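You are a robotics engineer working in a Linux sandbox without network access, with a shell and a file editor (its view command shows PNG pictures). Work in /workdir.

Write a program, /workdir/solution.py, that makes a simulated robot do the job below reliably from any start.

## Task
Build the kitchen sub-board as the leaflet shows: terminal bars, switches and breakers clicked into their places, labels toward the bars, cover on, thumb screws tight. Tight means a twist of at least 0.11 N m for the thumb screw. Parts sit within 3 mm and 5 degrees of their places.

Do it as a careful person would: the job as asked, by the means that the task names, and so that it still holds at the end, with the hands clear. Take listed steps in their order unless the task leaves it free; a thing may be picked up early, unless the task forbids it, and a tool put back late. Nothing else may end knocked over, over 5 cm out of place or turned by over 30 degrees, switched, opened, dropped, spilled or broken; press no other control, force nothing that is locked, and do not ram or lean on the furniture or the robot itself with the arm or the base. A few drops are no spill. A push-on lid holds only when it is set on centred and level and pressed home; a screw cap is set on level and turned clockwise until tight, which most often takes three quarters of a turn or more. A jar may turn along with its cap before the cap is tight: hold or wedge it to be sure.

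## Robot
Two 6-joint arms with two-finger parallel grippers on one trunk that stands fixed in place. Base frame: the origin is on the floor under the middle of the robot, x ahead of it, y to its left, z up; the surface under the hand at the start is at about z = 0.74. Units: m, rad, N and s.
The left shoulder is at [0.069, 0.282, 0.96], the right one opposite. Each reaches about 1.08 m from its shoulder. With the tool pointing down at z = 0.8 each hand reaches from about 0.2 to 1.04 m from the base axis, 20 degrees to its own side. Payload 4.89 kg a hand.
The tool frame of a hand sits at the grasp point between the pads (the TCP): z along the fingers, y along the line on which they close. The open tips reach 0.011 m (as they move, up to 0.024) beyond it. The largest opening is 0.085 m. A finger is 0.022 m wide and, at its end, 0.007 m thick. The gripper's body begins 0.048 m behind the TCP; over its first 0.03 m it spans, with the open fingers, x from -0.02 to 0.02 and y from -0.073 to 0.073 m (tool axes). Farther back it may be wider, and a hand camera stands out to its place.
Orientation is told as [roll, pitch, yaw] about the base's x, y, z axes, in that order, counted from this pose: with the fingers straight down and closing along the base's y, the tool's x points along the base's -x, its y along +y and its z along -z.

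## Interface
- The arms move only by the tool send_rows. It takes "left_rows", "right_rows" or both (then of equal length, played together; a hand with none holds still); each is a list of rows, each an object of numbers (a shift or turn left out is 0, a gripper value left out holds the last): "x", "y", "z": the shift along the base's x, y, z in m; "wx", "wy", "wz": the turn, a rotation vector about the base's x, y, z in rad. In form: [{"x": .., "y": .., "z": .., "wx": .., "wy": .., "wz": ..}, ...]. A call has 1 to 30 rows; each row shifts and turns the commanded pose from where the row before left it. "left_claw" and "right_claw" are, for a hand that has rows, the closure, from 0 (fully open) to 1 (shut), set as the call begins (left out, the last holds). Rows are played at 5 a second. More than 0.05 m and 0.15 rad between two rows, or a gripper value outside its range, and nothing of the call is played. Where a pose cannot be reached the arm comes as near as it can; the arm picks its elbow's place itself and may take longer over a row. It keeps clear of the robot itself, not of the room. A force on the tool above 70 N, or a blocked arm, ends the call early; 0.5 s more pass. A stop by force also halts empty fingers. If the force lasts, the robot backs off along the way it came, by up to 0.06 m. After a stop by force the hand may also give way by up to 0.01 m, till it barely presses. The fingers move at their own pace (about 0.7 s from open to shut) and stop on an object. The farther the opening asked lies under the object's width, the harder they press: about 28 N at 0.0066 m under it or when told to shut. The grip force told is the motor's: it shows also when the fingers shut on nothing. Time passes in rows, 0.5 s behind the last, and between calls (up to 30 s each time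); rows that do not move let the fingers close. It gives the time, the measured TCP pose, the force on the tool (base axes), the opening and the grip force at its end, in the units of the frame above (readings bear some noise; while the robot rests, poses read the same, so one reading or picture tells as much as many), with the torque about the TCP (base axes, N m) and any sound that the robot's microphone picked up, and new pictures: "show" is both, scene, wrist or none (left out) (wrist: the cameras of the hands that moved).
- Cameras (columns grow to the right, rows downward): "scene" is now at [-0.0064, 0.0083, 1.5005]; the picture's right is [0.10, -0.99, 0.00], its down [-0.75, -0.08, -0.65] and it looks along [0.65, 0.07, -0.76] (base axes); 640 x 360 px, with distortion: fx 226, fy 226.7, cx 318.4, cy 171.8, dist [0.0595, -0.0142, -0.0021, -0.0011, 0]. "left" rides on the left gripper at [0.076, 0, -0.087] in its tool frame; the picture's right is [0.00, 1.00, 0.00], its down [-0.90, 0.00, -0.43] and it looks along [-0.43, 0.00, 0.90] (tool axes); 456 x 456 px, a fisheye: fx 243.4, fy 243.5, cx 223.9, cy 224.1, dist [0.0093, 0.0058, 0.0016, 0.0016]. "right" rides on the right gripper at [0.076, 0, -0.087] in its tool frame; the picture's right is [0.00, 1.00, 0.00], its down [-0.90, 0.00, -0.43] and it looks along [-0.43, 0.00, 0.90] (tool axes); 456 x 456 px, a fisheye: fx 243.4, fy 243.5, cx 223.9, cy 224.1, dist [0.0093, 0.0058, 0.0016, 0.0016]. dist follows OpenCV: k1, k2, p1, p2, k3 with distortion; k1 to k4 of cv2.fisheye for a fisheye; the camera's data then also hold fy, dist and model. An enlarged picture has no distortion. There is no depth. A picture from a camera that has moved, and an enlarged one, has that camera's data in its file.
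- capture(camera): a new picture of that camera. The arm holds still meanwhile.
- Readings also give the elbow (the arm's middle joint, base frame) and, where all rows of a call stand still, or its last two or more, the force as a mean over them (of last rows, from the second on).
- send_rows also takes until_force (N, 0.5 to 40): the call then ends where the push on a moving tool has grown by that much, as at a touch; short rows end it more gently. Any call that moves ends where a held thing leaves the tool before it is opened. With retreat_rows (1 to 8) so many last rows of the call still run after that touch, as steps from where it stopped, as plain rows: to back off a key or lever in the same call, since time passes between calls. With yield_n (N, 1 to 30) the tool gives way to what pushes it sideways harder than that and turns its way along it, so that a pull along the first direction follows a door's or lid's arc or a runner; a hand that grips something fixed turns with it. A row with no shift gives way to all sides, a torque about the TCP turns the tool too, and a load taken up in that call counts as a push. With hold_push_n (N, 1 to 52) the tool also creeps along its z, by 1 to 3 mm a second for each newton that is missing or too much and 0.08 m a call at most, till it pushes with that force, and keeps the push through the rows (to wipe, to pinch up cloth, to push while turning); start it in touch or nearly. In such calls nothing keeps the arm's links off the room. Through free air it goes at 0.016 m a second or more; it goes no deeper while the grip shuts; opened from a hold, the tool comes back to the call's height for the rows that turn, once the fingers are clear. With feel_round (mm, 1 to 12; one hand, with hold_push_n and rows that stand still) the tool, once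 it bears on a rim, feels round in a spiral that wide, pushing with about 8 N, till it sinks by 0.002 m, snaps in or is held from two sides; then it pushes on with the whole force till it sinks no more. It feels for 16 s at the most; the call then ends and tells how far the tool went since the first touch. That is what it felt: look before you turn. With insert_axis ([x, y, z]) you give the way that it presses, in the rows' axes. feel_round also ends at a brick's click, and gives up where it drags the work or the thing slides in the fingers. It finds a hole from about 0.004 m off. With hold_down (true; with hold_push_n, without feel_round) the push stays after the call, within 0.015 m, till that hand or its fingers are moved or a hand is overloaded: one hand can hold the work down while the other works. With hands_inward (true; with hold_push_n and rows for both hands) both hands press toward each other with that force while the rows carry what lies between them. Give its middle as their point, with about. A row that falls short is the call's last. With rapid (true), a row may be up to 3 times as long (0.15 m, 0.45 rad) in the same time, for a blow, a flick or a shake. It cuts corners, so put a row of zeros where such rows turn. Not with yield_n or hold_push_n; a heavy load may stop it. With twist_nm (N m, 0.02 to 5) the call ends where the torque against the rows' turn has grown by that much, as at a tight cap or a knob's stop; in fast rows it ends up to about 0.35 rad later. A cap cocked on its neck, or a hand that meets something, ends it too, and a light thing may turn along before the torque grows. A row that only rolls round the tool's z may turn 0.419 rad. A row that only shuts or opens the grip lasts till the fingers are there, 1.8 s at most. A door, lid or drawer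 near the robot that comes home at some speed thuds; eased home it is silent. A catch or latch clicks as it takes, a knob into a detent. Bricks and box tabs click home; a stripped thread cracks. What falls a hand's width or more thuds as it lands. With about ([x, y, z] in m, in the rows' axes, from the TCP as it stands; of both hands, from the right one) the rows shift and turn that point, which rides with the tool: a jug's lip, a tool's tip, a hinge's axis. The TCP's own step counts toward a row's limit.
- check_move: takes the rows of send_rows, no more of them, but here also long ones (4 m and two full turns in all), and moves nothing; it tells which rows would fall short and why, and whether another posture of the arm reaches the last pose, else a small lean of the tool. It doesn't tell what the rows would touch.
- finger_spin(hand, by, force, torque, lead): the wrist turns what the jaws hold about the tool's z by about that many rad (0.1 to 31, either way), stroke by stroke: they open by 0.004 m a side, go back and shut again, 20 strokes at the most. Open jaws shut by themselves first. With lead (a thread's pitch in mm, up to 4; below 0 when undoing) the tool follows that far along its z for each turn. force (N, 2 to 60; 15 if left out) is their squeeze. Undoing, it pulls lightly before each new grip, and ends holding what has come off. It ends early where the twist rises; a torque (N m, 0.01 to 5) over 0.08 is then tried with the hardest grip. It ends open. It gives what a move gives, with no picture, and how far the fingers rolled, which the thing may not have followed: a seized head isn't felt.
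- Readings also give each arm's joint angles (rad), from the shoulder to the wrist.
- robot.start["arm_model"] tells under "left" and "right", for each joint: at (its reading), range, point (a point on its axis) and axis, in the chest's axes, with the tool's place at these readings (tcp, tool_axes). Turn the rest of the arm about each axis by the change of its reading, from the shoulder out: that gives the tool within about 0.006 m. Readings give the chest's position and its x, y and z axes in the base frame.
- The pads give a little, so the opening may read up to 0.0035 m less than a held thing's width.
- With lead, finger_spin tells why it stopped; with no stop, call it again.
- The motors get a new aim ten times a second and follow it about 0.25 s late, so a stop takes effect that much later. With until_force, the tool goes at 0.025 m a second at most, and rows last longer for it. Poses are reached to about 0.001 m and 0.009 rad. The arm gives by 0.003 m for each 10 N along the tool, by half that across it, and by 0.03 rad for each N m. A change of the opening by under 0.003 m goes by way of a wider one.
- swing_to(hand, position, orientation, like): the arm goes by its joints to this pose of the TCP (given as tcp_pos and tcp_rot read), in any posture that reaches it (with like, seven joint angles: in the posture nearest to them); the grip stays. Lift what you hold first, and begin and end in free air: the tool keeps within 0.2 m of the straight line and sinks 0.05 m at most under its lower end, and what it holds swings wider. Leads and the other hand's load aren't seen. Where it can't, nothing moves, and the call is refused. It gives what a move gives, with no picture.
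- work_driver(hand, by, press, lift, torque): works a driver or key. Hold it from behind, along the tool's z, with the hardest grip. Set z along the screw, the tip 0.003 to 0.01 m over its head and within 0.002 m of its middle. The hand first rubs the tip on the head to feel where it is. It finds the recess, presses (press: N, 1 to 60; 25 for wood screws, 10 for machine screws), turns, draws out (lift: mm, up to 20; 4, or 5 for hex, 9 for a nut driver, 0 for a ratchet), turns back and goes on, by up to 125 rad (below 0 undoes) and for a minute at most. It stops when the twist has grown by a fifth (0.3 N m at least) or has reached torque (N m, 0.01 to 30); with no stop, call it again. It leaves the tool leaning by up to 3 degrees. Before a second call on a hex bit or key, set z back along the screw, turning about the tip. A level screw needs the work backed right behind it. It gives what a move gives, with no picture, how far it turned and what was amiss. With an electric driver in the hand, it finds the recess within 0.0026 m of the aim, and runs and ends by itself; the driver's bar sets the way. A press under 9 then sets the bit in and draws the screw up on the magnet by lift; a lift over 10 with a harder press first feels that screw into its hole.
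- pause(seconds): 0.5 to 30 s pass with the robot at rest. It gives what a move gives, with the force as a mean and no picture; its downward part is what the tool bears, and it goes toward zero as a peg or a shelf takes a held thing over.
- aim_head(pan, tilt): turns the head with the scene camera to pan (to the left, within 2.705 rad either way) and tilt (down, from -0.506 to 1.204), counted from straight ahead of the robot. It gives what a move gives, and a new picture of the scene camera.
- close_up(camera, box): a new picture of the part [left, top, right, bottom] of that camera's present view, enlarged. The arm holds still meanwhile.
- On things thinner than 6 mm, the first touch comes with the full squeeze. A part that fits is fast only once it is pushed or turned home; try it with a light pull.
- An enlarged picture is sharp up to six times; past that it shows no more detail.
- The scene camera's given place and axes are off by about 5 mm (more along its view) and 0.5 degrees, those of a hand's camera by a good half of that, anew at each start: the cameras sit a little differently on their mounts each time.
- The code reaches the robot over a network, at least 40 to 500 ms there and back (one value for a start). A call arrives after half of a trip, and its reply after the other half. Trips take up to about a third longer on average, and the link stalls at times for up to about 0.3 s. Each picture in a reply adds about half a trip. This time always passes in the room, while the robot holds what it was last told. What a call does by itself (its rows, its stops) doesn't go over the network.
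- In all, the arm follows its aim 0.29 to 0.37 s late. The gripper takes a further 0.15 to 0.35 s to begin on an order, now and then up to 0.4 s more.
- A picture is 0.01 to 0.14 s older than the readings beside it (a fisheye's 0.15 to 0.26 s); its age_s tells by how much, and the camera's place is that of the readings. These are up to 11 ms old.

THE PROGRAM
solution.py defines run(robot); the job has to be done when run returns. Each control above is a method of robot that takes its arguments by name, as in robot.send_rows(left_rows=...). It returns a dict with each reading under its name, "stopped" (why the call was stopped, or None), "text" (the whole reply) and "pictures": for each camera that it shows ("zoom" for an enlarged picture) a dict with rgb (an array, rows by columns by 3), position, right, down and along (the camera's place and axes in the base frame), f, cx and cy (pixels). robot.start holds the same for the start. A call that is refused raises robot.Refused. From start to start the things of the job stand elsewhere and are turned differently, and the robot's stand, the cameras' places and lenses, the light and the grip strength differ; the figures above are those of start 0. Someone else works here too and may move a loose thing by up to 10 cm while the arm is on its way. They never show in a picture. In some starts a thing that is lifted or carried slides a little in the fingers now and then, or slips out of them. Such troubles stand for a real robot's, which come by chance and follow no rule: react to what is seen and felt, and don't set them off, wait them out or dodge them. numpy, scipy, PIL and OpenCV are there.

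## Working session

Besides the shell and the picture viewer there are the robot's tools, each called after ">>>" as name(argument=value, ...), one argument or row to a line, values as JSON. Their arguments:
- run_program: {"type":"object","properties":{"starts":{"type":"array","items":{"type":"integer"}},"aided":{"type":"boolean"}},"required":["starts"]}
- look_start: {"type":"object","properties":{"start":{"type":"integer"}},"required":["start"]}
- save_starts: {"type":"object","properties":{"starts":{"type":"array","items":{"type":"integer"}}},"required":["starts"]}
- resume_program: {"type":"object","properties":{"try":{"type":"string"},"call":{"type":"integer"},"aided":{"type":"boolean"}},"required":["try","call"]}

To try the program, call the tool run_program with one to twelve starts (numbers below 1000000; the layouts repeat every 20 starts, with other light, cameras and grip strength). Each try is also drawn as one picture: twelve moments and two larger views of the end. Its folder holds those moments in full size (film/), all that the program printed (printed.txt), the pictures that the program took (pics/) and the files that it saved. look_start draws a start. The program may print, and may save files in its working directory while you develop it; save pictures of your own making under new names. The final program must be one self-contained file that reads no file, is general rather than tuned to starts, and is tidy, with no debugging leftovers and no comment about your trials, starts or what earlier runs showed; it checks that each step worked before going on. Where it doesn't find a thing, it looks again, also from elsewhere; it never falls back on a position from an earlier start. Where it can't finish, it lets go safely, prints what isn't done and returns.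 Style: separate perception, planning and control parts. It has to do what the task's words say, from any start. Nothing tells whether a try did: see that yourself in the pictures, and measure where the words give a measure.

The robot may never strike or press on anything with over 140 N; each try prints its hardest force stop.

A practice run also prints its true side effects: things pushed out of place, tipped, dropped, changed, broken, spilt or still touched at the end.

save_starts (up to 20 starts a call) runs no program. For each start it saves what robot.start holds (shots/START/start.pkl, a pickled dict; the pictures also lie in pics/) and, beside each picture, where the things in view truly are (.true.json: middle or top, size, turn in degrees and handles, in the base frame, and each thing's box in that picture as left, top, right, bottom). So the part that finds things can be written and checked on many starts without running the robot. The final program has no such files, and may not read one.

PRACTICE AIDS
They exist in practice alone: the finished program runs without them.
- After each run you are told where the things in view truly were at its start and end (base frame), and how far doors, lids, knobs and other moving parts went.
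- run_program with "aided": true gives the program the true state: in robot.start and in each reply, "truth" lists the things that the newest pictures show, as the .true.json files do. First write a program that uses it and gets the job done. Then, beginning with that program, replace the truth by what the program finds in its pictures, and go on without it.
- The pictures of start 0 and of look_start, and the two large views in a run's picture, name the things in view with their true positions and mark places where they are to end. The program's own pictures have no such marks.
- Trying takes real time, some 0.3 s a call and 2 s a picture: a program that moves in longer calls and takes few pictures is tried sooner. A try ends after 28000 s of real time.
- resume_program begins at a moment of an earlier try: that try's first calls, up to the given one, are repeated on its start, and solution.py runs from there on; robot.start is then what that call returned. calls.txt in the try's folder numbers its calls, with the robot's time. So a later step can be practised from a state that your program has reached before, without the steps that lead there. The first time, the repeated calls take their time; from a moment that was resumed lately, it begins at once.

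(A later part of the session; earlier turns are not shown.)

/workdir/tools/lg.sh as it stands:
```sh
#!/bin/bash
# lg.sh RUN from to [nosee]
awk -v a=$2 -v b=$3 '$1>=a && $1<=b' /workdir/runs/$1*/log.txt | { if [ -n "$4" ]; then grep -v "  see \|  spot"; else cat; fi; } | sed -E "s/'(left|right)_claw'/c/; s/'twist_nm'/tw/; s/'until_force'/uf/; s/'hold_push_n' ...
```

```bash
cd /workdir; tools/lg.sh 022_start533 255 300; echo; tools/lg.sh 022_start523 288 297; echo;  tools/lg.sh 022_start529 268 277; echo; tools/lg.sh 022_start529 352 392
```

```text
255 680 see back box v87 e0.70 c0.66 s0.3 [553.7 69.3 774.9] y179.0 t0.0 | true d[0.7 1.3 -0.1] y179 t0
256 682 l 1 {uf: 4} [554.1 31.4 866.4] F [-1 -0 -3] w14.1 g27 
257 684 l 29 {uf: 2.5} [553.8 31.5 862.0] F [0 -0 -3] w14.1 g27 6: STOPh 
257 684 pressed 23.0 [-0.3 -0.6 23.2]
258 685 l 2 {uf: 7} [554.1 31.4 865.4] F [-0 -0 -2] w14.1 g27 
258 685 push False [0.9 0.2 26.4 4.5 3.2 0.7]
259 686 l 1 {uf: 4} [552.9 31.8 865.9] F [1 1 -3] w14.1 g27 
260 686 see cover v88 e0.73 c0.85 s0.8 [553.5 70.0 828.6] y179.1 t0.0 | true d[0.5 -0.0 0.6] y179 t0
260 686 held True [0.0 0.1 0.1] [2 5 -0]
261 686 see back box v89 e0.71 c0.72 s0.3 [553.8 69.2 774.9] y179.0 t0.0 | true d[0.8 1.2 -0.1] y179 t0
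262 688 l 1 {uf: 4} [552.8 30.9 865.5] F [0 1 -2] w14.1 g26 
263 690 l 29 {uf: 2.5} [553.0 30.9 861.3] F [-1 -0 -1] w14.1 g27 8: STOPh 
263 690 pressed 22.3 [-0.0 0.2 22.2]
264 692 l 3 {uf: 7} [552.4 31.0 865.6] F [-0 1 -2] w14.1 g27 
264 692 push False [-0.6 0.1 26.6 -2.9 0.7 1.4]
265 693 l 1 {uf: 4} [552.3 31.0 865.9] F [-0 0 -2] w14.1 g27 
266 693 see cover v90 e0.75 c0.85 s0.8 [552.9 69.5 828.6] y179.1 t0.0 | true d[-0.1 0.5 0.6] y179 t0
266 693 held True [-0.0 0.0 -0.0] [1 -1 -0]
267 693 see back box v91 e0.73 c0.71 s0.3 [553.4 69.2 775.3] y179.0 t0.0 | true d[0.4 1.2 0.3] y179 t0
268 695 l 1 {uf: 4} [552.3 31.0 865.9] F [0 0 -2] w14.1 g27 
269 701 l 29 {uf: 2.5} [553.0 30.7 840.3] F [0 0 -2] w14.1 g26 27: STOP 
269 701 pressed 0.9 [-0.5 -0.1 1.0]
269 701 push True [0.3 -0.1 0.9 3.0 -2.7 -1.2]
270 703 l 2 {c: 0.78} [553.1 30.6 840.3] F [-1 0 -1] w18.3 g0 
272 706 l 2 {c: 0.29} [552.1 30.0 867.5] F [-0 -0 0] w60.0 g0 
273 706 see back box v92 e0.64 c0.69 s0.3 [553.7 69.0 774.6] y179.0 t0.0 | true d[0.7 1.0 -0.4] y179 t0
273 706 see cover v92 e0.58 c0.81 s0.9 [554.2 69.0 804.8] y179.1 t0.0 | true d[0.2 2.0 2.8] y179 t3
273 706 !! fit it is not in its seat
273 706 RECOVER
276 716 l 2 {c: 0.0} [580.0 219.3 1088.8] F [0 -0 1] w85.0 g0 
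286 738 r 2 {c: 0.0} [579.8 -119.0 1089.9] F [-0 1 0] w85.4 g0 
293 751 see back box v**** e0.55 c0.65 s0.5 [553.8 67.5 774.8] y179.0 t0.0 | true d[0.8 -0.5 -0.2] y179 t0
293 751 see cover v**** e0.63 c0.75 s0.9 [554.1 67.8 803.4] y179.2 t1.2 | true d[0.1 0.8 1.4] y179 t3
293 751 see first thu v**** e0.80 c0.82 s1.0 [524.3 232.9 759.7] y12.7 t0.0 | true d[0.3 -0.1 5.7] y176 t0
293 751 see second th v**** e0.83 c0.57 s1.0 [674.7 441.3 763.1] y23.2 t0.1 | true d[0.7 0.3 0.1] y-64 t0
293 751 JOIN cover [-0.7 -1.2 1.6 -34.7 13.1 3.1]
293 751 == fitting the first thumb screw
300 773 see first thu v*** e0.77 c0.84 s1.0 [524.0 233.3 753.6] y13.4 t0.0 | true d[-0.0 0.3 -0.4] y176 t0
300 773 plan left seat w18/32 tcp [0 0 39] z [0.00 0.00 -1.00] lean 0.00/0.00 roll -0.2/-0.2 2s

289 637 see first thu v97 e0.84 c0.79 s1.0 [752.4 440.8 753.4] y22.8 t0.1 | true d[-0.6 -0.2 -0.6] y-177 t0
290 638 l 2 {uf: 4} [752.1 441.6 795.6] F [0 0 0] w32.3 g0 
291 640 l 4 {uf: 4} [752.6 441.1 778.2] F [0 -0 1] w32.3 g0 
292 641 l 3 {c: 1.0} [752.5 441.1 778.1] F [0 0 -0] w18.6 g29 
293 643 l 6 {uf: 8} [752.4 440.9 803.3] F [1 0 -0] w18.6 g29 
295 649 see first thu v98 e0.81 c0.79 s1.0 [645.6 63.5 879.0] y-79.9 t0.9 | true d[-0.4 0.5 0.0] y81 t0
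295 649 held True [-0.0 0.0 -0.7] [0 0 -0]
296 649 see back box v99 e0.31 c0.57 s0.5 [625.4 -30.2 776.3] y-110.1 t0.1 | true d[-1.6 2.8 1.3] y-110 t0
296 649 !! check_load the box is not where it was
296 649 RECOVER
297 654 l 11 {uf: 7} [645.5 63.0 923.0] F [0 -0 0] w18.3 g29 
297 654 SET_DOWN

269 699 l 2 {c: 0.62} [776.3 316.9 875.9] F [-0 -0 1] w32.7 g0 
270 699 see first thu v91 e0.73 c0.52 s1.0 [777.9 323.5 761.9] y13.8 t0.1 | true d[-0.1 -0.5 -1.1] y-177 t0
272 702 see first thu v92 e0.86 c0.76 s1.0 [778.1 323.7 761.9] y13.8 t0.1 | true d[0.1 -0.3 -1.1] y-177 t0
273 704 l 2 {uf: 4} [778.4 326.1 804.7] F [0 -1 -1] w32.7 g0 
274 706 l 4 {uf: 4} [778.6 327.0 790.2] F [-0 -1 2] w32.7 g0 4: STOPh 
275 707 !! grasp a finger met something on the way down
275 707 RECOVER

352 871 see second th v120 e0.90 c0.78 s1.0 [493.1 28.3 831.4] y4.8 t0.0 | true d[1.1 -0.7 -0.6] y-18 t1
352 871 held True [-0.0 -0.0 0.0] [0 0 -0]
353 871 see back box v121 e0.76 c0.52 s0.4 [588.6 21.8 774.8] y-175.1 t0.0 | true d[0.6 -1.2 -0.2] y-174 t0
354 874 l 1 {uf: 4} [490.3 28.5 856.9] F [0 -0 0] w18.7 g28 
355 877 l 29 {uf: 2.5} [489.6 29.0 851.6] F [0 -0 -1] w18.7 g28 11: STOP 
355 877 pressed 7.1 [0.9 -0.5 7.1]
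356 879 l 3 {uf: 7} [489.6 28.9 857.5] F [0 -0 1] w18.7 g28 
356 879 push False [-1.2 0.5 13.0 -2.9 -4.5 -1.8]
357 880 l 1 {uf: 4} [490.7 28.7 857.3] F [-0 0 1] w18.7 g28 
358 880 see second th v122 e0.83 c0.76 s1.0 [491.6 28.0 830.8] y4.8 t0.0 | true d[0.6 -1.0 -1.2] y-18 t1
358 880 held True [0.0 0.0 0.0] [0 0 -0]
359 880 see back box v123 e0.75 c0.55 s0.3 [588.3 22.0 774.8] y-175.1 t0.0 | true d[0.3 -1.0 -0.2] y-174 t0
360 883 l 1 {uf: 4} [491.7 28.4 857.3] F [1 0 -1] w18.7 g28 
361 889 l 29 {uf: 2.5} [490.8 28.4 844.1] F [-3 0 0] w18.7 g28 23: STOP 
361 889 pressed -0.3 [0.0 0.2 -0.3]
361 889 push True [0.3 -0.2 -0.3 -0.8 6.9 -1.6]
362 891 l 2 {c: 0.72} [491.8 29.0 844.3] F [-0 0 1] w23.5 g0 
364 894 l 2 {c: 0.29} [492.5 27.8 869.5] F [-0 1 -0] w60.3 g0 
365 894 see back box v124 e0.80 c0.66 s0.5 [585.8 24.1 778.3] y-174.3 t0.2 | true d[-2.2 1.1 3.3] y-174 t0
365 894 see second th v124 e0.88 c0.75 s1.0 [491.5 27.5 817.5] y4.8 t0.0 | true d[0.5 -0.5 -1.5] y-18 t0
365 894 !! fit it is not in its seat
365 894 RECOVER
368 904 l 2 {c: 0.0} [582.8 222.5 1088.6] F [0 0 1] w85.4 g0 
384 937 see back box v**** e0.71 c0.68 s1.0 [588.8 22.7 775.8] y-174.4 t0.0 | true d[0.8 -0.3 0.8] y-174 t0
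384 937 see second th v** e0.80 c0.74 s1.0 [491.6 27.8 817.8] y4.8 t0.0 | true d[0.6 -0.2 -1.2] y-18 t0
384 937 JOIN second thumb screw [0.4 -0.7 -1.2 -0.3 -6.9 -14.7]
384 937 == tightening the first thumb screw
384 937 TIGHTEN
387 954 l 2 {c: 0.73} [680.6 44.5 929.6] F [-0 0 0] w23.7 g0 
388 954 see back box v133 e0.82 c0.77 s0.4 [588.6 23.3 775.0] y-174.5 t0.0 | true d[0.6 0.3 -0.0] y-174 t0
390 957 see back box v134 e0.86 c0.76 s0.4 [588.6 23.2 774.9] y-174.3 t0.0 | true d[0.6 0.2 -0.1] y-174 t0
391 959 l 2 {uf: 4} [682.8 46.8 860.0] F [0 0 0] w23.7 g0 
392 961 l 5 {uf: 4} [683.0 46.8 839.1] F [0 -1 -0] w23.7 g0 
```

```bash
cd /workdir; tools/lg.sh 022_start524 432 452; echo ...; tools/lg.sh 022_start524 468 486;  echo ...; tools/lg.sh 022_start524 505 560 | grep -v " r 2 {c\| l 2 {c"
```

```text
432 1093 l 3 {uf: 4} [623.9 281.1 778.7] F [0 -0 -1] w32.3 g0 
433 1095 l 3 {c: 1.0} [623.8 281.0 778.7] F [-0 -0 0] w18.8 g26 
434 1097 l 6 {uf: 8} [624.5 280.9 803.1] F [0 -0 0] w18.8 g27 
437 1106 see second th v144 e0.72 c0.66 s1.0 [650.3 68.7 877.7] y71.8 t0.5 | true d[0.3 -1.3 -0.3] y66 t2
437 1106 held True [-0.0 0.4 1.1] [19 1 -5]
438 1106 see back box v145 e0.58 c0.65 s0.9 [551.0 61.2 775.9] y12.5 t0.0 | true d[-1.0 0.2 0.9] y12 t0
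440 1114 l 10 {uf: 4} [654.3 89.1 855.5] F [1 -0 -0] w18.8 g27 
441 1114 see second th v146 e0.87 c0.58 s1.0 [648.0 69.1 832.4] y72.4 t0.0 | true d[0.0 -0.9 0.4] y67 t1
441 1114 held True [-0.0 -0.0 -0.2] [1 -0 -1]
442 1114 see back box v147 e0.63 c0.56 s0.5 [549.8 59.1 775.4] y12.0 t0.0 | true d[-2.2 -1.9 0.4] y12 t0
443 1118 l 2 {uf: 4} [652.1 86.2 855.2] F [-1 -0 0] w18.8 g27 
444 1122 l 29 {uf: 2.5} [652.8 86.6 847.5] F [-0 -1 1] w18.8 g27 15: STOP 
444 1122 pressed 5.6 [1.0 0.6 5.5]
445 1127 l 24 {hp: 1.5} [652.3 83.7 844.7] F [1 3 -1] w18.8 g26 
446 1133 l 24 {hp: 1.5} [652.5 82.5 843.6] F [4 -0 -2] w18.8 g27 
446 1133 push True [0.6 -3.4 1.7 5.4 -5.2 -7.4]
447 1135 l 2 {c: 0.72} [652.5 82.4 843.7] F [-0 0 1] w23.8 g0 
449 1138 l 2 {c: 0.29} [655.6 94.6 856.9] F [-1 0 0] w60.7 g0 
450 1138 see back box v148 e0.64 c0.67 s0.4 [549.7 59.1 775.5] y11.8 t0.0 | true d[-1.3 -0.9 0.5] y12 t0
450 1138 see second th v148 e0.48 c0.56 s0.8 [647.1 61.6 819.9] y69.3 t0.0 | true d[3.1 9.6 -4.1] y160 t87
450 1138 !! fit it is not in its seat
450 1138 RECOVER
...
470 1184 see back box v**** e0.70 c0.68 s1.0 [550.5 59.8 775.3] y12.1 t0.0 | true d[-0.5 -0.2 0.3] y12 t0
470 1184 see second th v**** e0.55 c0.63 s1.0 [642.0 44.9 816.5] y73.6 t0.0 | true d[-2.0 -7.1 -7.5] y160 t87
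476 1201 see second th v*** e0.59 c0.71 s1.0 [641.4 45.7 815.4] y74.2 t0.0 | true d[-2.6 -6.3 -8.6] y160 t87
476 1201 plan right seat w18/32 tcp [1 -3 41] z [0.00 0.00 -1.00] lean 0.00/0.00 roll -0.2/0.2 3s
478 1211 r 2 {c: 0.62} [642.4 46.3 875.0] F [-0 0 -1] w32.5 g0 
479 1211 see second th v160 e0.65 c0.69 s0.9 [641.5 45.3 815.4] y74.2 t0.0 | true d[-2.5 -6.7 -8.6] y160 t87
481 1214 see second th v161 e0.70 c0.70 s0.9 [641.5 45.1 815.4] y74.2 t0.0 | true d[-2.5 -6.9 -8.6] y160 t87
482 1215 r 2 {uf: 4} [644.5 46.4 857.9] F [-0 0 0] w32.5 g0 
483 1217 r 4 {uf: 4} [645.1 45.4 842.7] F [-0 0 -1] w32.5 g0 
484 1219 r 3 {c: 1.0} [645.0 45.7 843.4] F [1 -0 3] w22.7 g26 
485 1221 r 2 {c: 0.62} [645.1 45.4 842.5] F [1 0 -0] w32.2 g0 
485 1221 !! grasp the fingers did not shut on it as planned
485 1221 RECOVER
...
505 1267 see back box v**** e0.69 c0.69 s1.0 [550.6 60.0 775.2] y12.1 t0.0 | true d[-0.4 -0.0 0.2] y12 t0
505 1267 see second th v**** e0.57 c0.63 s1.0 [640.2 39.5 817.0] y83.1 t0.0 | true d[-2.8 -6.5 -7.0] y155 t87
511 1284 see second th v*** e0.62 c0.69 s1.0 [639.9 40.4 815.1] y83.7 t0.0 | true d[-3.1 -5.6 -8.9] y155 t87
511 1284 plan right seat w18/32 tcp [-3 -5 41] z [0.00 0.00 -1.00] lean 0.00/0.00 roll -1.1/0.2 3s
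514 1295 see second th v173 e0.53 c0.59 s0.9 [640.3 40.4 815.1] y92.2 t0.0 | true d[-2.7 -5.6 -8.9] y155 t87
516 1297 see second th v174 e0.62 c0.61 s0.9 [640.4 40.2 815.1] y92.0 t0.0 | true d[-2.6 -5.8 -8.9] y155 t87
517 1300 r 2 {uf: 4} [646.5 37.4 858.3] F [-0 -1 0] w32.3 g0 
518 1301 r 4 {uf: 4} [646.5 37.9 842.4] F [0 -1 0] w32.3 g0 
519 1303 r 3 {c: 1.0} [646.7 37.8 844.5] F [-0 0 4] w22.0 g26 
520 1305 r 6 {uf: 8} [646.6 37.8 867.1] F [-0 0 -1] w22.0 g27 
522 1310 see second th v175 e0.41 c0.58 s1.0 [646.2 66.5 880.5] y162.0 t0.0 | true d[4.2 -2.5 -4.5] y170 t56
522 1310 held True [-0.1 0.4 -2.3] [2 -1 -2]
523 1310 see back box v176 e0.71 c0.67 s0.6 [550.2 60.0 775.2] y12.1 t0.0 | true d[-0.8 0.0 0.2] y12 t0
525 1317 r 10 {uf: 4} [651.7 70.2 858.5] F [0 0 -0] w22.0 g27 
526 1317 see second th v177 e0.57 c0.60 s1.0 [646.1 67.2 831.0] y162.1 t1.9 | true d[4.1 -1.8 -5.0] y170 t56
526 1317 held True [-0.7 0.2 0.4] [29 -35 -2]
527 1317 see back box v178 e0.92 c0.71 s0.4 [550.3 59.9 775.5] y12.1 t0.0 | true d[-0.7 -0.1 0.5] y12 t0
528 1320 r 2 {uf: 4} [653.2 70.3 859.7] F [0 -0 -0] w22.0 g27 
529 1326 r 29 {uf: 2.5} [653.8 70.2 843.6] F [-0 0 0] w22.0 g27 28: STOP 
529 1326 pressed -2.4 [-0.0 0.4 -2.4]
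529 1326 push True [0.0 0.2 -2.4 3.2 2.3 -1.3]
532 1330 see back box v179 e0.94 c0.68 s0.4 [550.1 60.0 775.6] y12.2 t0.0 | true d[-0.9 -0.0 0.6] y12 t0
532 1330 see second th v179 e0.06 c0.03 s1.0 [646.8 65.6 815.6] y162.1 t0.0 | true d[-117.2 76.6 66.6] y-105 t90
532 1330 !! fit it is not in its seat
532 1330 RECOVER
552 1376 see back box v**** e0.68 c0.70 s0.9 [550.7 59.7 775.6] y12.0 t0.0 | true d[-0.3 -0.3 0.6] y12 t0
552 1376 see second th v**** e0.21 c0.02 s1.0 [646.0 68.6 820.0] y162.8 t0.0 | true d[-118.0 79.6 71.0] y-105 t90
552 1376 FIND
559 1396 spot second th e0.74 c0.66 s1.0 [763.3 -10.4 749.3] y163.3 t89.9 | true d[-0.7 0.6 0.3] y-105 t90 2s
```

```bash
cd /workdir; for d in runs/01[1-9]_* runs/022_* runs/023_*; do [ -f $d/log.txt ] && awk -v d=$(basename $d) '/== fitting/{w=$6" "$7} /claw.: 1.0}/ && !/twist/{t0=$2; p0=$7" "$8" "$9} /left the tool/{print d, w, "dt", $2-t0, "from", p0, "at", $6,$7,$8, "rows", $4, $(NF-8), $NF}' $d/log.txt; done; python - <<'E'
import pickle,glob,numpy as np
for d in sorted(glob.glob('/workdir/runs/022_*')):
    for l in open(d+'/log.txt'):
        if ' held True' in l:
            v=[float(x) for x in l.split('[')[1].split(']')[0].split()]
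            if np.linalg.norm(v)>3: print(d[-3:],l.strip()[:70])
E
```

```text
012_start131 blue terminal dt 10 from [914.5 217.5 770.5] at 4} [636.4 17.2 rows 18 hand): comma
012_start131 oven breaker dt 5 from [696.7 -273.4 815.1] at [565.4 -59.0 932.7] rows 11 the thud
015_start205 light breaker dt 6 from [734.5 -318.3 815.8] at [711.5 -282.6 931.6] rows 24 8: com
015_start205 light breaker dt 5 from [737.8 -317.4 815.4] at [722.6 -296.1 930.1] rows 24 7: com
015_start205 cover  dt 3 from [459.8 -15.4 836.8] at [460.5 -15.8 861.4] rows 4 1: com
019_start401 cover  dt 6 from [507.0 353.6 808.4] at [518.2 313.6 934.5] rows 19 8: com
019_start411 trip switch dt 6 from [552.7 -220.9 817.1] at [553.8 -205.5 933.6] rows 24 8: com
022_start520 trip switch dt 10 from [906.5 -248.8 772.1] at [476.5 45.3 786.5] rows 18 the thud
022_start523 first thumb dt 8 from [792.1 441.4 767.6] at [763.7 393.0 892.3] rows 21 the thud
022_start524 first thumb dt 7 from [806.9 498.9 778.4] at [472.0 43.8 904.2] rows 20 the thud
022_start527 socket breaker dt 7 from [553.0 -404.2 815.9] at [559.2 -264.1 932.6] rows 24 the thud
022_start527 cover  dt 8 from [525.5 367.9 813.3] at [522.1 273.2 928.4] rows 24 the thud
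023_start533 cover  dt 4 from [551.1 20.8 831.4] at [553.7 32.0 931.5] rows 5 5: com
524 140   396   held True [0.3 0.0 4.7] [-2 -0 1]
524 166   447   held True [1.4 -0.1 4.9] [0 34 -2]
524 414  1050   held True [-0.0 0.2 4.3] [-1 3 1]
526 175   509   held True [8.2 -1.0 4.5] [-34 -64 4]
526 234   653   held True [1.2 0.4 5.5] [2 19 -2]
526 304   801   held True [-0.1 -0.3 3.6] [-1 -2 -0]
527 512  1248   held True [0.5 -0.6 4.6] [6 -3 -1]
535 166   463   held True [2.9 -0.0 -1.3] [1 63 -0]
```

```bash
cd /workdir; cat src/c_perception.py
```

```text
# ======================================================================================
# Perception
# ======================================================================================

# Each colour's usual tints, as mean and spread of the three values that tints() gives.
PALETTE = (
    ("block", (0.014, 0.018, 0.16), (0.008, 0.014, 0.13)),
    ("block", (0.033, 0.066, -0.41), (0.011, 0.021, 0.21)),
    ("blue", (-0.113, -0.405, -0.32), (0.010, 0.026, 0.25)),
    ("blue", (-0.093, -0.345, -0.49), (0.013, 0.031, 0.22)),
    ("board", (0.001, 0.039, 0.13), (0.008, 0.014, 0.14)),
    ("board", (0.010, 0.056, -0.10), (0.008, 0.014, 0.19)),
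    ("brass", (-0.024, 0.003, -0.51), (0.040, 0.112, 0.21)),
    ("brass", (-0.012, -0.039, -0.14), (0.014, 0.046, 0.20)),
    ("card", (-0.022, -0.078, 0.15), (0.011, 0.022, 0.28)),
    ("dark", (-0.016, -0.081, -0.92), (0.021, 0.042, 0.22)),
    ("dark", (-0.042, -0.141, -0.77), (0.011, 0.020, 0.18)),
    ("green", (-0.206, -0.054, -0.44), (0.027, 0.024, 0.19)),
    ("green", (-0.203, 0.025, -0.83), (0.040, 0.024, 0.15)),
    ("grey", (-0.051, -0.154, 0.15), (0.008, 0.014, 0.22)),
    ("grey", (-0.042, -0.132, -0.13), (0.009, 0.019, 0.24)),
    ("label", (-0.002, -0.086, 0.21), (0.065, 0.081, 0.19)),
    ("label", (-0.042, -0.132, 0.33), (0.008, 0.013, 0.19)),
    ("orange", (0.164, 0.192, -0.33), (0.018, 0.033, 0.24)),
    ("orange", (0.197, 0.256, -0.49), (0.015, 0.036, 0.20)),
    ("paper", (-0.033, -0.104, 0.22), (0.008, 0.014, 0.25)),
    ("paper", (-0.043, -0.129, 0.36), (0.008, 0.014, 0.25)),
    ("paper", (-0.054, -0.160, 0.40), (0.008, 0.014, 0.25)),
    ("purple", (0.042, -0.317, -0.21), (0.013, 0.022, 0.20)),
    ("purple", (0.038, -0.238, -0.51), (0.014, 0.025, 0.20)),
    ("red", (0.304, 0.106, -0.48), (0.045, 0.029, 0.18)),
    ("red", (0.396, 0.168, -0.65), (0.042, 0.030, 0.18)),
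    ("slate", (-0.039, -0.121, -0.47), (0.009, 0.022, 0.20)),
    ("slate", (-0.053, -0.162, -0.26), (0.008, 0.015, 0.24)),
    ("steel", (-0.051, -0.150, 0.05), (0.009, 0.018, 0.16)),
    ("steel", (-0.032, -0.101, -0.09), (0.012, 0.029, 0.18)),
    ("table", (0.002, 0.005, -0.12), (0.008, 0.013, 0.16)),
    ("table", (-0.005, -0.009, 0.06), (0.008, 0.013, 0.12)),
    ("teal", (-0.241, -0.270, -0.32), (0.025, 0.020, 0.16)),
    ("teal", (-0.186, -0.190, -0.45), (0.023, 0.037, 0.17)),
    ("white", (-0.026, -0.078, -0.09), (0.009, 0.024, 0.20)),
    ("white", (-0.044, -0.135, 0.43), (0.008, 0.015, 0.19)),
    ("yellow", (0.007, 0.237, -0.11), (0.011, 0.046, 0.15)),
    ("yellow", (0.027, 0.291, -0.36), (0.014, 0.034, 0.14)),
    ("table", (0.010, 0.020, -0.60), (0.015, 0.030, 0.30)),
    ("other", (0.000, -0.100, 0.00), (0.300, 0.300, 1.00)),
)
COLOURS = sorted({row[0] for row in PALETTE})
PIXEL_OFFSET = (-0.15, -0.47)   # of an enlarged picture's middle from the stated one


def tints(rgb, table):
    """Redness, yellowness and log brightness of colours, taken relative to the table's colour."""
    red, green, blue = np.moveaxis((rgb + 4) / (table + 4), -1, 0)
    total = red + green + blue
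    return np.stack([(red - green) / total, (red + green - 2 * blue) / (2 * total), np.log(total / 3)], -1)


def doubt(shifts, turns, axes=np.eye(3)):
    """A pose's uncertainty as a matrix, from its spreads in mm and rad along and about the axes."""
    return np.kron(np.eye(2), axes) * np.r_[np.broadcast_to(shifts, 3) * MM, np.broadcast_to(turns, 3)]


def moved(shape, pose, steps):
    """The pose after each step; steps turn the shape about its middle."""
    steps = np.reshape(steps, (-1, 6))
    poses = np.tile(np.eye(4), (len(steps), 1, 1))
    poses[:, :3, :3] = Rotation.from_rotvec(steps[:, 3:]).as_matrix() @ pose[:3, :3]
    poses[:, :3, 3] = apply(pose, shape.middle) + steps[:, :3] - poses[:, :3, :3] @ shape.middle
    return poses


def resting(shape, up, yaw, place):
    """The pose in which the shape stands with its direction up on top, its middle over the place."""
    pose = turn(Z * yaw) @ swing(up, Z)
    lowest = apply(pose, shape.corners)[:, 2].min()
    return shift(*(place - np.r_[apply(pose, shape.middle)[:2], lowest])) @ pose


@dataclass
class Camera:
    """What has been learnt of a camera: its true pose in its stated one, and the table's colour in it."""
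    correction: np.ndarray = field(default_factory=frame)
    table: np.ndarray = None

    def balance(self, views, table_z):
        x, y = np.mgrid[0.3:0.85:0.005, -0.6:0.5:0.005]
        points = np.c_[x.ravel(), y.ravel(), np.full(x.size, table_z)]
        samples = np.concatenate([sample(v.rgb, v.project(points)[v.holds(points)]) for v in views])
        self.table = np.median(samples, 0)
        for width in (0.05, 0.03, 0.02):
            self.table = np.median(samples[np.hypot(*tints(samples, self.table)[:, :2].T) < width], 0)


def sample(image, pixels):
    """The image's values at the pixels, interpolated."""
    rows = np.moveaxis(pixels[..., ::-1], -1, 0)
    return np.stack([ndimage.map_coordinates(layer, rows, order=1, mode="nearest")
                     for layer in np.moveaxis(image, 2, 0)], -1)


def stated_pose(picture):
    return frame(np.column_stack([picture[k] for k in ("right", "down", "along")]), picture["position"])


class View:
    """An enlarged picture. robot_parts are the (shape, pose) of the robot that may show in it."""

    def __init__(self, picture, camera, robot_parts=()):
        self.rgb = np.asarray(picture["rgb"], np.float32)
        self.camera, self.robot_parts = camera, list(robot_parts)
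        self.stated, self.f = stated_pose(picture), picture["f"]
        self.centre = np.array([picture["cx"], picture["cy"]]) + PIXEL_OFFSET
        self.size = np.array(self.rgb.shape[1::-1])

    @property
    def pose(self):
        return self.stated @ self.camera.correction

    def pixels(self, local):
        return self.centre + self.f * local[..., :2] / np.maximum(local[..., 2:], 1e-3)

    def project(self, points):
        return self.pixels(apply(inv(self.pose), points))

    def holds(self, points, border=3):
        pixels = self.project(points)
        return ((pixels > border) & (pixels < self.size - 1 - border)).all(-1)

    def distance(self, points):
        return np.linalg.norm(points - self.pose[:3, 3], axis=-1)

    def cast(self, shape, pose, pixels):
        """Shape.cast through the pixels, and the rays' start and directions in the shape's frame."""
        local = inv(pose) @ self.pose
        rays = unit(np.c_[(pixels - self.centre) / self.f, np.ones(len(pixels))]) @ local[:3, :3].T
        return (*shape.cast(local[:3, 3], rays), local[:3, 3], rays)

    @cached_property
    def likeness(self):
        """For each colour a half-size map, from 0 to 1, of how well it explains the picture."""
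        values = tints(cv2.pyrDown(self.rgb), self.camera.table).astype(np.float32)
        maps = np.zeros((len(COLOURS), *values.shape[:2]), np.float32)
        for colour, mean, spread in PALETTE:
            squares = (((values - np.float32(mean)) / np.float32(spread)) ** 2).sum(2)
            maps[COLOURS.index(colour)] += (1 + squares / 6) ** -4.5 / np.prod(spread)
        maps[COLOURS.index("table")] *= 3
        return (maps / maps.max(0)) ** 0.5

    def like(self, colours, pixels):
        """The likeness of the pixels to the colours (indices into COLOURS)."""
        column, row = np.moveaxis(np.clip(pixels / 2 + 0.5, 0, (self.size - 1) // 2).astype(int), -1, 0)
        return self.likeness[colours, row, column]

    @cached_property
    def slopes(self):
        """The colour gradients along columns and rows, in units of the picture's usual gradient."""
        smooth = cv2.GaussianBlur(self.rgb, (0, 0), 0.9)
        slopes = np.dstack([cv2.Sobel(smooth, cv2.CV_32F, *order) for order in ((1, 0), (0, 1))])
        return slopes / max(np.median(np.linalg.norm(slopes, axis=2)), 1e-3)


class Sight:
    """A view, with the depth of what is known to stand in it."""
    CELL = 4

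    def __init__(self, view, things):
        self.view = view
        grid = np.dstack(np.meshgrid(*(np.arange(0, n + self.CELL, self.CELL) for n in view.size)))
        depth = np.full(grid.shape[:2], np.inf)
        for shape, pose in view.robot_parts + [(thing.shape, thing.pose) for thing in things]:
            corners = view.project(apply(pose, shape.corners))
            inside = ((grid >= corners.min(0)) & (grid <= corners.max(0))).all(2)
            if inside.any():
                depth[inside] = np.minimum(depth[inside], view.cast(shape, pose, grid[inside])[0])
        self.depth = ndimage.minimum_filter(depth, 3)

    def clear_beyond(self, points):
        """The points' pixels, and how far the sight is clear beyond each; far below 0 outside the picture."""
        local = apply(inv(self.view.pose), points)
        pixels = self.view.pixels(local)
        inside = np.clip(pixels, 3, self.view.size - 4)
        cells = (inside / self.CELL + 0.5).astype(int)
        near = np.linalg.norm(local, axis=-1) * (1 - 2 * self.CELL / self.view.f) - 2 * MM
        return pixels, np.where((inside == pixels).all(-1), self.depth[cells[..., 1], cells[..., 0]] - near, -1)

    def shows(self, points):
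        return self.clear_beyond(points)[1] > 0


class Patches:
    """Points on the side of a shape that faces a sight, with their colours. Those of the rim around
    the shape count against it."""

    def __init__(self, sight, shape, pose, count):
        self.sight, view = sight, sight.view
        corners = view.project(apply(pose, shape.corners))
        low, high = np.clip([corners.min(0), corners.max(0)], -0.4 * view.size, 1.4 * view.size)
        step = max(np.sqrt(np.prod(high - low) / count), (high - low).max() / 60, 1.0)
        rim = max(0.11 * np.sqrt(np.prod(high - low)), 2.1 * step)
        grid = np.dstack(np.meshgrid(*(np.arange(a - rim, b + rim, step) for a, b in zip(low, high))))
        depth, piece, _, eye, rays = view.cast(shape, pose, grid.reshape(-1, 2))
        gap, nearest = ndimage.distance_transform_edt((piece < 0).reshape(grid.shape[:2]), return_indices=True)
        nearest = np.ravel_multi_index(nearest.reshape(2, -1), gap.shape, mode="clip")
        keep = (gap.ravel() < rim / step) & (piece[nearest] >= 0)
        names, colours = np.unique(shape.colours[piece[nearest[keep]]], return_inverse=True)
        on_shape = piece[keep] >= 0
        areas = np.bincount(colours[on_shape], minlength=len(names)) + 4.0
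        self.points = eye + rays[keep] * depth[nearest[keep], None]
        self.colours = np.array([COLOURS.index(name) for name in names], int)[colours]
        self.weights = np.where(on_shape, 1, -0.6) / np.sqrt(areas[colours])
        self.gains = np.maximum(self.weights, 0)

    def read(self, poses):
        """For each pose and point: whether it shows, and how like its colour the picture is there."""
        pixels, clear = self.sight.clear_beyond(self.points @ poses[:, :3, :3].transpose(0, 2, 1) + poses[:, None, :3, 3])
        return clear > 0, self.sight.view.like(self.colours, pixels)


def colour_scorer(sights, shape, pose, count):
    """A function that tells how much the colours speak for poses near this one; hidden parts say nothing."""
    patches = [Patches(sight, shape, pose, count) for sight in sights]
    most = sum(p.gains.sum() for p in patches) + 1.0

    def scores(poses):
        readings = [(p.weights, *p.read(poses)) for p in patches]
        return sum((shown * (like - 0.4)) @ weights for weights, shown, like in readings) / most

    return scores


def colour_match(sights, shape, pose):
    """How well the colours that show agree, 1 at best, and how much of the shape the best sight shows."""
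    agreed, seen, shares = 0.0, 1.0, [0.0]
    for patches in (Patches(sight, shape, pose, 1000) for sight in sights):
        shown, like = (values[0] for values in patches.read(pose[None]))
        agreed, seen = agreed + (shown * like) @ patches.weights, seen + shown @ patches.gains
        shares.append(shown @ patches.gains / (patches.gains.sum() + 1e-9))
    return agreed / seen, max(shares)


def fit_colours(sights, shape, pose, spread):
    """The pose near this one at which the colours agree best."""
    random = np.random.default_rng(0)
    for _ in range(2):
        scorer = colour_scorer(sights, shape, pose, 600)
        mean, width = np.zeros(6), np.ones(6)
        for _ in range(5):
            draws = mean + width * random.normal(size=(100, 6))
            scores = scorer(moved(shape, pose, draws @ spread.T)) - 0.002 * (draws ** 2).sum(1)
            best = draws[np.argsort(scores)[-14:]]
            mean, width = best.mean(0), 0.35 * width + 0.75 * best.std(0)
        pose, spread = moved(shape, pose, spread @ mean)[0], spread * 0.5
    return pose


class Outline:
    """The edges that a sight shows of a shape, and the picture's edges that belong to them."""

    def __init__(self, sight, shape, pose):
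        self.view = view = sight.view
        points, along = shape.edges(apply(inv(pose), view.pose[:3, 3]))
        shown = sight.shows(apply(pose, points))
        self.points, self.along = points[shown], along[shown]
        pixels, normals, grain = self._drawn(pose)
        one, two = (view.cast(shape, pose, pixels + side * normals)[:3] for side in (-1, 1))
        distance, slack = view.distance(apply(pose, self.points)), 5 * grain + 0.3 * MM
        nearest = np.minimum(one[0], two[0])
        contrast = shape.colours[one[1]] != shape.colours[two[1]]
        crease = (one[2] != two[2]) | (np.maximum(one[0], two[0]) > nearest + 2 * slack)
        keep = (np.abs(nearest - distance) < slack) & (contrast | crease)
        self.points, self.along, self.plain = self.points[keep], self.along[keep], contrast[keep]

    def _drawn(self, pose):
        """The points' pixels, the edges' normals in the picture, and a pixel's size at each point."""
        local = inv(self.view.pose) @ pose
        points = apply(local, self.points)
        pixels = self.view.pixels(points)
        ahead = unit(self.view.pixels(apply(local, self.points + self.along * 1e-5)) - pixels)
        return pixels, ahead[:, ::-1] * (1, -1), points[:, 2] / self.view.f

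    def match(self, pose, reach):
        """Finds each point's edge along its normal, within reach mm or, at least, that many pixels."""
        pixels, self.normals, grain = self._drawn(pose)
        self.scale = np.maximum(MM / grain, 1.5)
        span = np.linspace(-1, 1, 21)
        offsets = span * (reach * self.scale + 1)[:, None]
        slopes = sample(self.view.slopes, pixels[:, None] + offsets[..., None] * self.normals[:, None])
        across = slopes[..., :3] * self.normals[:, None, :1] + slopes[..., 3:] * self.normals[:, None, 1:]
        strength = np.linalg.norm(across, axis=2)
        before, at, after = strength[:, :-2], strength[:, 1:-1], strength[:, 2:]
        merit = ((at > before) & (at >= after)) * np.sqrt(at) * np.exp(-1.5 * span[1:-1] ** 2)
        best = np.arange(len(pixels)), merit.argmax(1)
        peak = 0.5 * (after - before)[best] / np.maximum((2 * at - before - after)[best], 1e-6)
        offset = offsets[:, 1:-1][best] + np.clip(peak, -0.5, 0.5) * (offsets[:, 1] - offsets[:, 0])
        self.found = pixels + offset[:, None] * self.normals
        self.trust = np.clip((at[best] * (merit[best] > 0) - 1) / 2, 0, 1)

    def misses(self, pose):
        """How far each point lies from its edge, in mm or, where pixels are coarse, in 1.5 pixels."""
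        return ((self.view.project(apply(pose, self.points)) - self.found) * self.normals).sum(1) / self.scale

    def rates(self, pose, middle):
        """The change of the misses with a step of the shape about its middle, and with one of the camera."""
        points = apply(pose, self.points)
        local = apply(inv(self.view.pose), points)
        pull = np.c_[self.normals, -(self.normals * local[:, :2]).sum(1) / local[:, 2]]
        pull *= (self.view.f / local[:, 2] / self.scale)[:, None]
        outer = pull @ self.view.pose[:3, :3].T
        return np.c_[outer, np.cross(points - middle, outer), -pull, -np.cross(local, pull)]


@dataclass
class Fit:
    pose: np.ndarray = None
    edges: float = 0.0      # the share of the plain edges that were found where the pose puts them
    colours: float = 0.0
    seen: float = 0.0

    @property
    def merit(self):
        return (self.edges + self.colours) / 2

    @property
    def weight(self):
        """The merit, less for what is mostly hidden."""
        return self.merit * min(1.0, 0.55 + 0.6 * self.seen)


def fit_edges(sights, shape, pose, spread, reach=2.0, camera=None):
    """Draws the shape's edges onto the pictures' edges, from a pose that is known to within spread.
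    If a camera is given, its correction is fitted too."""
    unknowns = 12 if camera else 6
    firmness = np.diag(np.r_[np.zeros(6), [(3 * MM) ** -2] * 3, [0.006 ** -2] * 3])[:unknowns, :unknowns]
    firmness[:6, :6] = np.linalg.inv(spread @ spread.T)
    total = np.zeros(unknowns)
    for stage, width in enumerate(np.geomspace(reach, 0.7, 5)):
        if stage % 2 == 0:
            outlines = [Outline(sight, shape, pose) for sight in sights]
        for outline in outlines:
            outline.match(pose, width)
        trust = np.concatenate([o.trust for o in outlines])
        for _ in range(3):
            misses = np.concatenate([o.misses(pose) for o in outlines])
            rates = np.concatenate([o.rates(pose, apply(pose, shape.middle)) for o in outlines])[:, :unknowns]
            weighted = rates.T * (trust / (1 + (misses / (0.3 * width)) ** 2) ** 2 / 0.6 ** 2)
            step = -np.linalg.solve(weighted @ rates + firmness, weighted @ misses + firmness @ total)
            total += step
            pose = moved(shape, pose, step[:6])[0]
            if camera:
                camera.correction = camera.correction @ nudge(frame(), step[6:])
    plain = np.concatenate([o.plain for o in outlines])
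    met = (trust * (np.abs(misses) < 0.5))[plain]
    return Fit(pose, met.sum() / (len(met) + 5), *colour_match(sights, shape, pose))


def fit_mount(camera, shape, pose, sightings):
    """Sets the camera's correction, and returns the shape's level pose, that best explain the (view, pose)
    at which the shape was seen in each view by itself."""
    targets = [(view, view.project(apply(seen, shape.corners))) for view, seen in sightings]
    sizes = np.array([0.02, 0.02, 5 * MM, 1e-4, 1e-4, 0.1, *[3 * MM] * 3, *[0.006] * 3])

    def misses(unknowns):
        camera.correction = nudge(frame(), (unknowns * sizes)[6:])
        corners = apply(nudge(pose, (unknowns * sizes)[:6]), shape.corners)
        return np.concatenate([unknowns, *((view.project(corners) - seen).ravel() / 3 for view, seen in targets)])

    best = optimize.least_squares(misses, np.zeros(12), loss="soft_l1").x
    misses(best)
    return nudge(pose, (best * sizes)[:6])
```

```bash
cd /workdir; cat src/a_geometry.py; cat > solution.py <<'E'
def run(robot):
    o = robot.send_rows(left_rows=[dict(wy=0.12)] * 5 + [dict(x=0.0)] * 3); print(o['left_tcp_pos'], o['left_tcp_rot'])
    for k in (dict(), dict(insert_axis=[0, 0, -1])):
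        try:
            o = robot.send_rows(left_rows=[dict(x=0.0)] * 8, hold_push_n=1.5, **k); print(k, o['left_tcp_pos'], o['stopped'], o['text'][:300])
        except robot.Refused as e:
            print('refused', e)
E
```

```text
"""Builds the kitchen sub-board: terminal bars, switches, breakers, cover and thumb screws.

The file has five parts: geometry, models of the things, perception, planning and control.
The job at its end joins them. Poses are 4 x 4 matrices, lengths are in metres unless a
table says millimetres.
"""
import itertools
from dataclasses import dataclass, field
from functools import cached_property, lru_cache

import cv2
import numpy as np
from scipy import ndimage, optimize
from scipy.spatial.transform import Rotation

# ======================================================================================
# Geometry
# ======================================================================================

MM = 1e-3
X, Y, Z = np.eye(3)


def frame(axes=None, origin=(0, 0, 0)):
    pose = np.eye(4)
    if axes is not None:
        pose[:3, :3] = axes
    pose[:3, 3] = origin
    return pose


def shift(x=0.0, y=0.0, z=0.0):
    return frame(origin=(x, y, z))


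def turn(vector):
    return frame(Rotation.from_rotvec(vector).as_matrix())


def inv(pose):
    return frame(pose[:3, :3].T, -pose[:3, :3].T @ pose[:3, 3])


def apply(pose, points):
    return np.asarray(points) @ pose[:3, :3].T + pose[:3, 3]


def unit(vectors):
    return vectors / (np.linalg.norm(vectors, axis=-1, keepdims=True) + 1e-12)


def nudge(pose, step):
    """The pose shifted by step[:3] and turned about its own origin by step[3:], in outer axes."""
    return frame(turn(step[3:])[:3, :3] @ pose[:3, :3], pose[:3, 3] + step[:3])


def step_between(start, end):
    """The step for which nudge(start, step) is end."""
    spin = Rotation.from_matrix(end[:3, :3] @ start[:3, :3].T).as_rotvec()
    return np.r_[end[:3, 3] - start[:3, 3], spin]


def apart(one, other):
    """Distance and angle between two poses."""
    step = step_between(one, other)
    return np.linalg.norm(step[:3]), np.linalg.norm(step[3:])


def swing(start, end):
    """The least turn that takes one direction to another."""
    axis = np.cross(start, end)
    if np.linalg.norm(axis) < 1e-9:
        axis = np.cross(start, Y if abs(start[1]) < 0.9 else X)
    return turn(unit(axis) * angle_between(start, end))


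def angle_between(one, other):
    return np.arctan2(np.linalg.norm(np.cross(one, other)), np.dot(one, other))


def line(start, end, length=0.045, angle=0.14):
    """Poses on the straight way from start (left out) to end, no farther apart than given."""
    step = step_between(start, end)
    count = int(max(np.linalg.norm(step[:3]) / length, np.linalg.norm(step[3:]) / angle)) + 1
    return [nudge(start, step * k / count) for k in range(1, count + 1)]


@dataclass
class Solids:
    """Boxes in any attitude, each with the margin that is to stay free around it."""
    poses: np.ndarray
    half: np.ndarray
    margin: np.ndarray

    @staticmethod
    def joined(many):
        return Solids(*(np.concatenate([getattr(s, key) for s in many]) for key in ("poses", "half", "margin")))

    def at(self, poses):
        """A copy of the boxes at each of the poses."""
        poses = np.reshape(poses, (-1, 1, 4, 4))
        return Solids((poses @ self.poses).reshape(-1, 4, 4), np.tile(self.half, (len(poses), 1)),
                      np.tile(self.margin, len(poses)))

    def slack(self, other, enough=0.01):
        """The least room that is left between the two sets beyond their margins, up to enough."""
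        reach, other_reach = (np.einsum("nij,nj->ni", np.abs(s.poses[:, :3, :3]), s.half) + s.margin[:, None]
                              for s in (self, other))
        offset = self.poses[:, None, :3, 3] - other.poses[:, :3, 3]
        i, j = np.nonzero((np.abs(offset) - reach[:, None] - other_reach).max(2) < enough)
        mine, theirs = self.poses[i, :3, :3], other.poses[j, :3, :3]
        a, b = mine.transpose(0, 2, 1), theirs.transpose(0, 2, 1)
        ways = unit(np.concatenate([a, b, np.cross(a[:, :, None], b[:, None]).reshape(-1, 9, 3)], 1))
        gaps = (np.abs(ways @ offset[i, j, :, None]) - np.abs(ways @ mine) @ self.half[i, :, None]
                - np.abs(ways @ theirs) @ other.half[j, :, None])[..., 0]
        gaps = np.where(np.linalg.norm(ways, axis=2) > 0.99, gaps, -np.inf).max(1)
        return (gaps - self.margin[i] - other.margin[j]).min(initial=enough)


class Shape:
    """A rigid thing made of blocks (x0, x1, y0, y1, z0, z1, colour) and upright rods
    (x, y, radius, z0, z1, colour), given in millimetres. Its edges are sampled at spacing,
    but for those of the vague blocks, whose places are known only roughly."""

    def __init__(self, blocks=(), rods=(), spacing=2.0, vague=()):
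        self.pieces = list(blocks), list(rods), list(vague)
        blocks = [*blocks, *vague]
        self.colours = np.array([p[-1] for p in (*blocks, *rods)] + ["nothing"])
        self.spacing = spacing * MM
        self.blocks = np.sort(np.array([b[:6] for b in blocks], float).reshape(-1, 3, 2)) * MM
        self.rods = np.array([r[:5] for r in rods], float).reshape(-1, 5) * MM
        around_rods = [[(x - r, x + r), (y - r, y + r), (z0, z1)] for x, y, r, z0, z1 in self.rods]
        self.spans = np.r_[self.blocks, np.reshape(around_rods, (-1, 3, 2))]
        self.corners = np.array([corner for span in self.spans for corner in itertools.product(*span)])
        self.middle = (self.corners.min(0) + self.corners.max(0)) / 2
        self.radius = np.linalg.norm(self.corners - self.middle, axis=1).max()

    def with_part(self, shape, pose, loosely):
        """This shape with another joined to it, not turned. Of one that sits loosely, the blocks are vague."""
        blocks, rods, vague = map(list, self.pieces)
        x, y, z = pose[:3, 3] / MM
        (vague if loosely else blocks).extend((*np.add(b[:6], (x, x, y, y, z, z)), b[6]) for b in shape.pieces[0])
        rods.extend((*np.add(r[:5], (x, y, 0, z, z)), r[5]) for r in shape.pieces[1])
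        return Shape(blocks, rods, self.spacing / MM, vague)

    def solids(self, margin=0.0):
        poses = np.array([shift(*span.mean(1)) for span in self.spans])
        return Solids(poses, np.diff(self.spans)[..., 0] / 2, np.broadcast_to(margin, len(poses)))

    def cast(self, eye, rays):
        """For each ray: how far it runs, which piece it meets (-1: none) and on which side."""
        rate = 1 / np.where(np.abs(rays) < 1e-12, 1e-12, rays)
        entry = np.zeros((len(rays), len(self.blocks)))
        leave, side = entry + np.inf, entry.astype(int) - 1
        for axis in range(3):
            one, two = (rate[:, axis, None] * (self.blocks[:, axis, k] - eye[axis]) for k in (0, 1))
            near = np.minimum(one, two)
            side[near > entry] = axis
            entry, leave = np.maximum(entry, near), np.minimum(leave, np.maximum(one, two))
        depth = np.where((entry < leave) & (side >= 0), entry, np.inf)
        if len(self.rods):
            off = eye[:2] - self.rods[:, :2]
            a = (rays[:, :2] ** 2).sum(1)[:, None] + 1e-15
            b = rays[:, :2] @ off.T
            square = b * b - a * ((off ** 2).sum(1) - self.rods[:, 2] ** 2)
            root = np.sqrt(np.maximum(square, 0))
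            one, two = ((self.rods[:, k] - eye[2]) * rate[:, 2:] for k in (3, 4))
            cap, wall = np.minimum(one, two), (-b - root) / a
            entry = np.maximum(cap, wall)
            met = (square > 0) & (entry > 0) & (entry < np.minimum((root - b) / a, np.maximum(one, two)))
            depth = np.c_[depth, np.where(met, entry, np.inf)]
            side = np.c_[side, np.where(cap > wall, 2, 3)]
        piece, ray = depth.argmin(1), np.arange(len(rays))
        depth = depth[ray, piece]
        return depth, np.where(np.isfinite(depth), piece, -1), side[ray, piece]

    def _stations(self, start, end):
        count = int((end - start) / self.spacing)
        return start + (np.arange(count) + 0.5) / max(count, 1) * (end - start)

    @cached_property
    def _fixed_edges(self):
        rows = []
        for span, axis in itertools.product(self.blocks[:len(self.pieces[0])], range(3)):
            along, one, two = np.roll(span, -axis, 0)
            for point in itertools.product(self._stations(*along), one, two):
                rows.append([*np.roll(point, axis), *np.eye(3)[axis]])
        for x, y, radius, *ends in self.rods:
            count = max(12, int(2 * np.pi * radius / self.spacing))
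            for z, angle in itertools.product(ends, np.arange(count) * 2 * np.pi / count):
                cos, sin = np.cos(angle), np.sin(angle)
                rows.append([x + radius * cos, y + radius * sin, z, -sin, cos, 0])
        return np.array(rows)

    def edges(self, eye):
        """Points on all edges and on the rods' outlines as seen from eye, and their directions."""
        rows = []
        for x, y, radius, z0, z1 in self.rods:
            facing = np.arctan2(eye[1] - y, eye[0] - x)
            spread = np.arccos(min(1.0, radius / (np.hypot(eye[0] - x, eye[1] - y) + 1e-9)))
            for angle, z in itertools.product((facing - spread, facing + spread), self._stations(z0, z1)):
                rows.append([x + radius * np.cos(angle), y + radius * np.sin(angle), z, *Z])
        rows = np.r_[self._fixed_edges, np.reshape(rows, (-1, 6))]
        return rows[:, :3], rows[:, 3:]


class Card(Shape):
    """A thing made of flat convex panels (corners, front colour, back colour). The blocks only enclose it."""

    def __init__(self, panels, blocks, spacing):
        super().__init__(blocks, spacing=spacing)
        self.panels = [np.array(panel[0], float) * MM for panel in panels]
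        self.colours = np.array([colour for panel in panels for colour in panel[1:]] + ["nothing"])
        self.corners = np.concatenate(self.panels)

    def cast(self, eye, rays):
        depth, piece = np.full(len(rays), np.inf), np.full(len(rays), -1)
        for index, corners in enumerate(self.panels):
            sides = np.roll(corners, -1, 0) - corners
            normal = unit(np.cross(*sides[:2]))
            inward, height = np.cross(normal, sides), (eye - corners[0]) @ normal
            run = -height / (rays @ normal + 1e-12)
            met = ((eye + run[:, None] * rays) @ inward.T > (corners * inward).sum(1)).all(1)
            met &= (run > 0) & (run < depth)
            depth[met], piece[met] = run[met], 2 * index + (height < 0)
        return depth, piece, piece

    @cached_property
    def _fixed_edges(self):
        return np.array([[*(start + run * unit(end - start)), *unit(end - start)]
                         for corners in self.panels for start, end in zip(corners, np.roll(corners, -1, 0))
                         for run in self._stations(0, np.linalg.norm(end - start))])
```

>>> run_program(
  starts=[536],
  aided=true,
)

```text
start 536: the program ran to its end; ended at 7 s after 3 calls; force stops 0; side effects: none; picture: runs/025_start536/film.png
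truly, at the start (base frame, m): sub-board back box middle [0.577, 0.061, 0.775], turned -88.0 degrees; sub-board cover middle [0.452, 0.427, 0.775], turned -67.0 degrees; red main switch middle [0.547, -0.374, 0.784], turned 38.0 degrees; grey trip switch middle [0.442, -0.311, 0.784], turned 123.0 degrees; purple hob breaker middle [0.547, -0.229, 0.787], turned -92.0 degrees; orange oven breaker middle [0.689, -0.172, 0.787], turned -92.0 degrees; teal socket breaker middle [0.545, -0.291, 0.787], turned -92.0 degrees; yellow light breaker middle [0.687, -0.234, 0.787], turned -92.0 degrees; blue terminal bar middle [0.73, 0.47, 0.761], turned 92.0 degrees; green terminal bar middle [0.61, 0.521, 0.761], turned -139.0 degrees; thumb screw middle [0.705, 0.156, 0.754], turned -24.0 degrees; thumb screw middle [0.523, 0.251, 0.754], turned -160.0 degrees; sub-board parts board middle [0.605, 0.402, 0.753], turned -82.0 degrees; sub-board parts board middle [0.617, -0.232, 0.744], turned -92.0 degrees; sub-board leaflet middle [0.921, 0.085, 0.873], turned -91.0 degrees
truly, at the end (base frame, m): sub-board back box middle [0.577, 0.061, 0.775], turned -88.0 degrees; sub-board cover middle [0.452, 0.427, 0.775], turned -67.0 degrees; red main switch middle [0.547, -0.374, 0.784], turned 38.0 degrees; grey trip switch middle [0.442, -0.311, 0.784], turned 123.0 degrees; purple hob breaker middle [0.547, -0.229, 0.787], turned -92.0 degrees; orange oven breaker middle [0.689, -0.172, 0.787], turned -92.0 degrees; teal socket breaker middle [0.545, -0.291, 0.787], turned -92.0 degrees; yellow light breaker middle [0.687, -0.234, 0.787], turned -92.0 degrees; blue terminal bar middle [0.73, 0.47, 0.761], turned 92.0 degrees; green terminal bar middle [0.61, 0.521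, 0.761], turned -139.0 degrees; thumb screw middle [0.705, 0.156, 0.754], turned -24.0 degrees; thumb screw middle [0.523, 0.251, 0.754], turned -160.0 degrees; sub-board parts board middle [0.605, 0.402, 0.753], turned -82.0 degrees; sub-board parts board middle [0.617, -0.232, 0.744], turned -92.0 degrees; sub-board leaflet middle [0.921, 0.085, 0.873], turned -91.0 degrees
[0.6211, 0.3298, 1.0303] [0.0, 0.597, 0.0]
{} [0.6193, 0.3294, 1.0271] None t: 4.5
left_tcp_pos: [0.6193, 0.3294, 1.0271]
left_tcp_rot: [0.0, 0.597, 0.0]
left_force: [0.8, -0.2, -0.6]
left_mean force: [-0.18, -0.09, 0.01]
left_wrist_torque: [-0.03, -0.05, -0.05]
left_opening: 0.0853
left_gripper_force: 0.2
left_joint angles: [-0.063, 0.532, 0.0, 1.147, 1.084, 1.606, -0.052]
{'insert_axis': [0, 0, -1]} [0.6192, 0.3295, 1.0239] None t: 6.8
left_tcp_pos: [0.6192, 0.3295, 1.0239]
left_tcp_rot: [0.0, 0.597, 0.0]
left_force: [0.4, 0.6, -0.4]
left_mean force: [0.01, -0.03, -0.08]
left_wrist_torque: [0.05, -0.02, -0.01]
left_opening: 0.0853
left_gripper_force: 0.0
left_joint angles: [-0.063, 0.534, 0.0, 1.154, 1.091, 1.606, -0.052]
l
```

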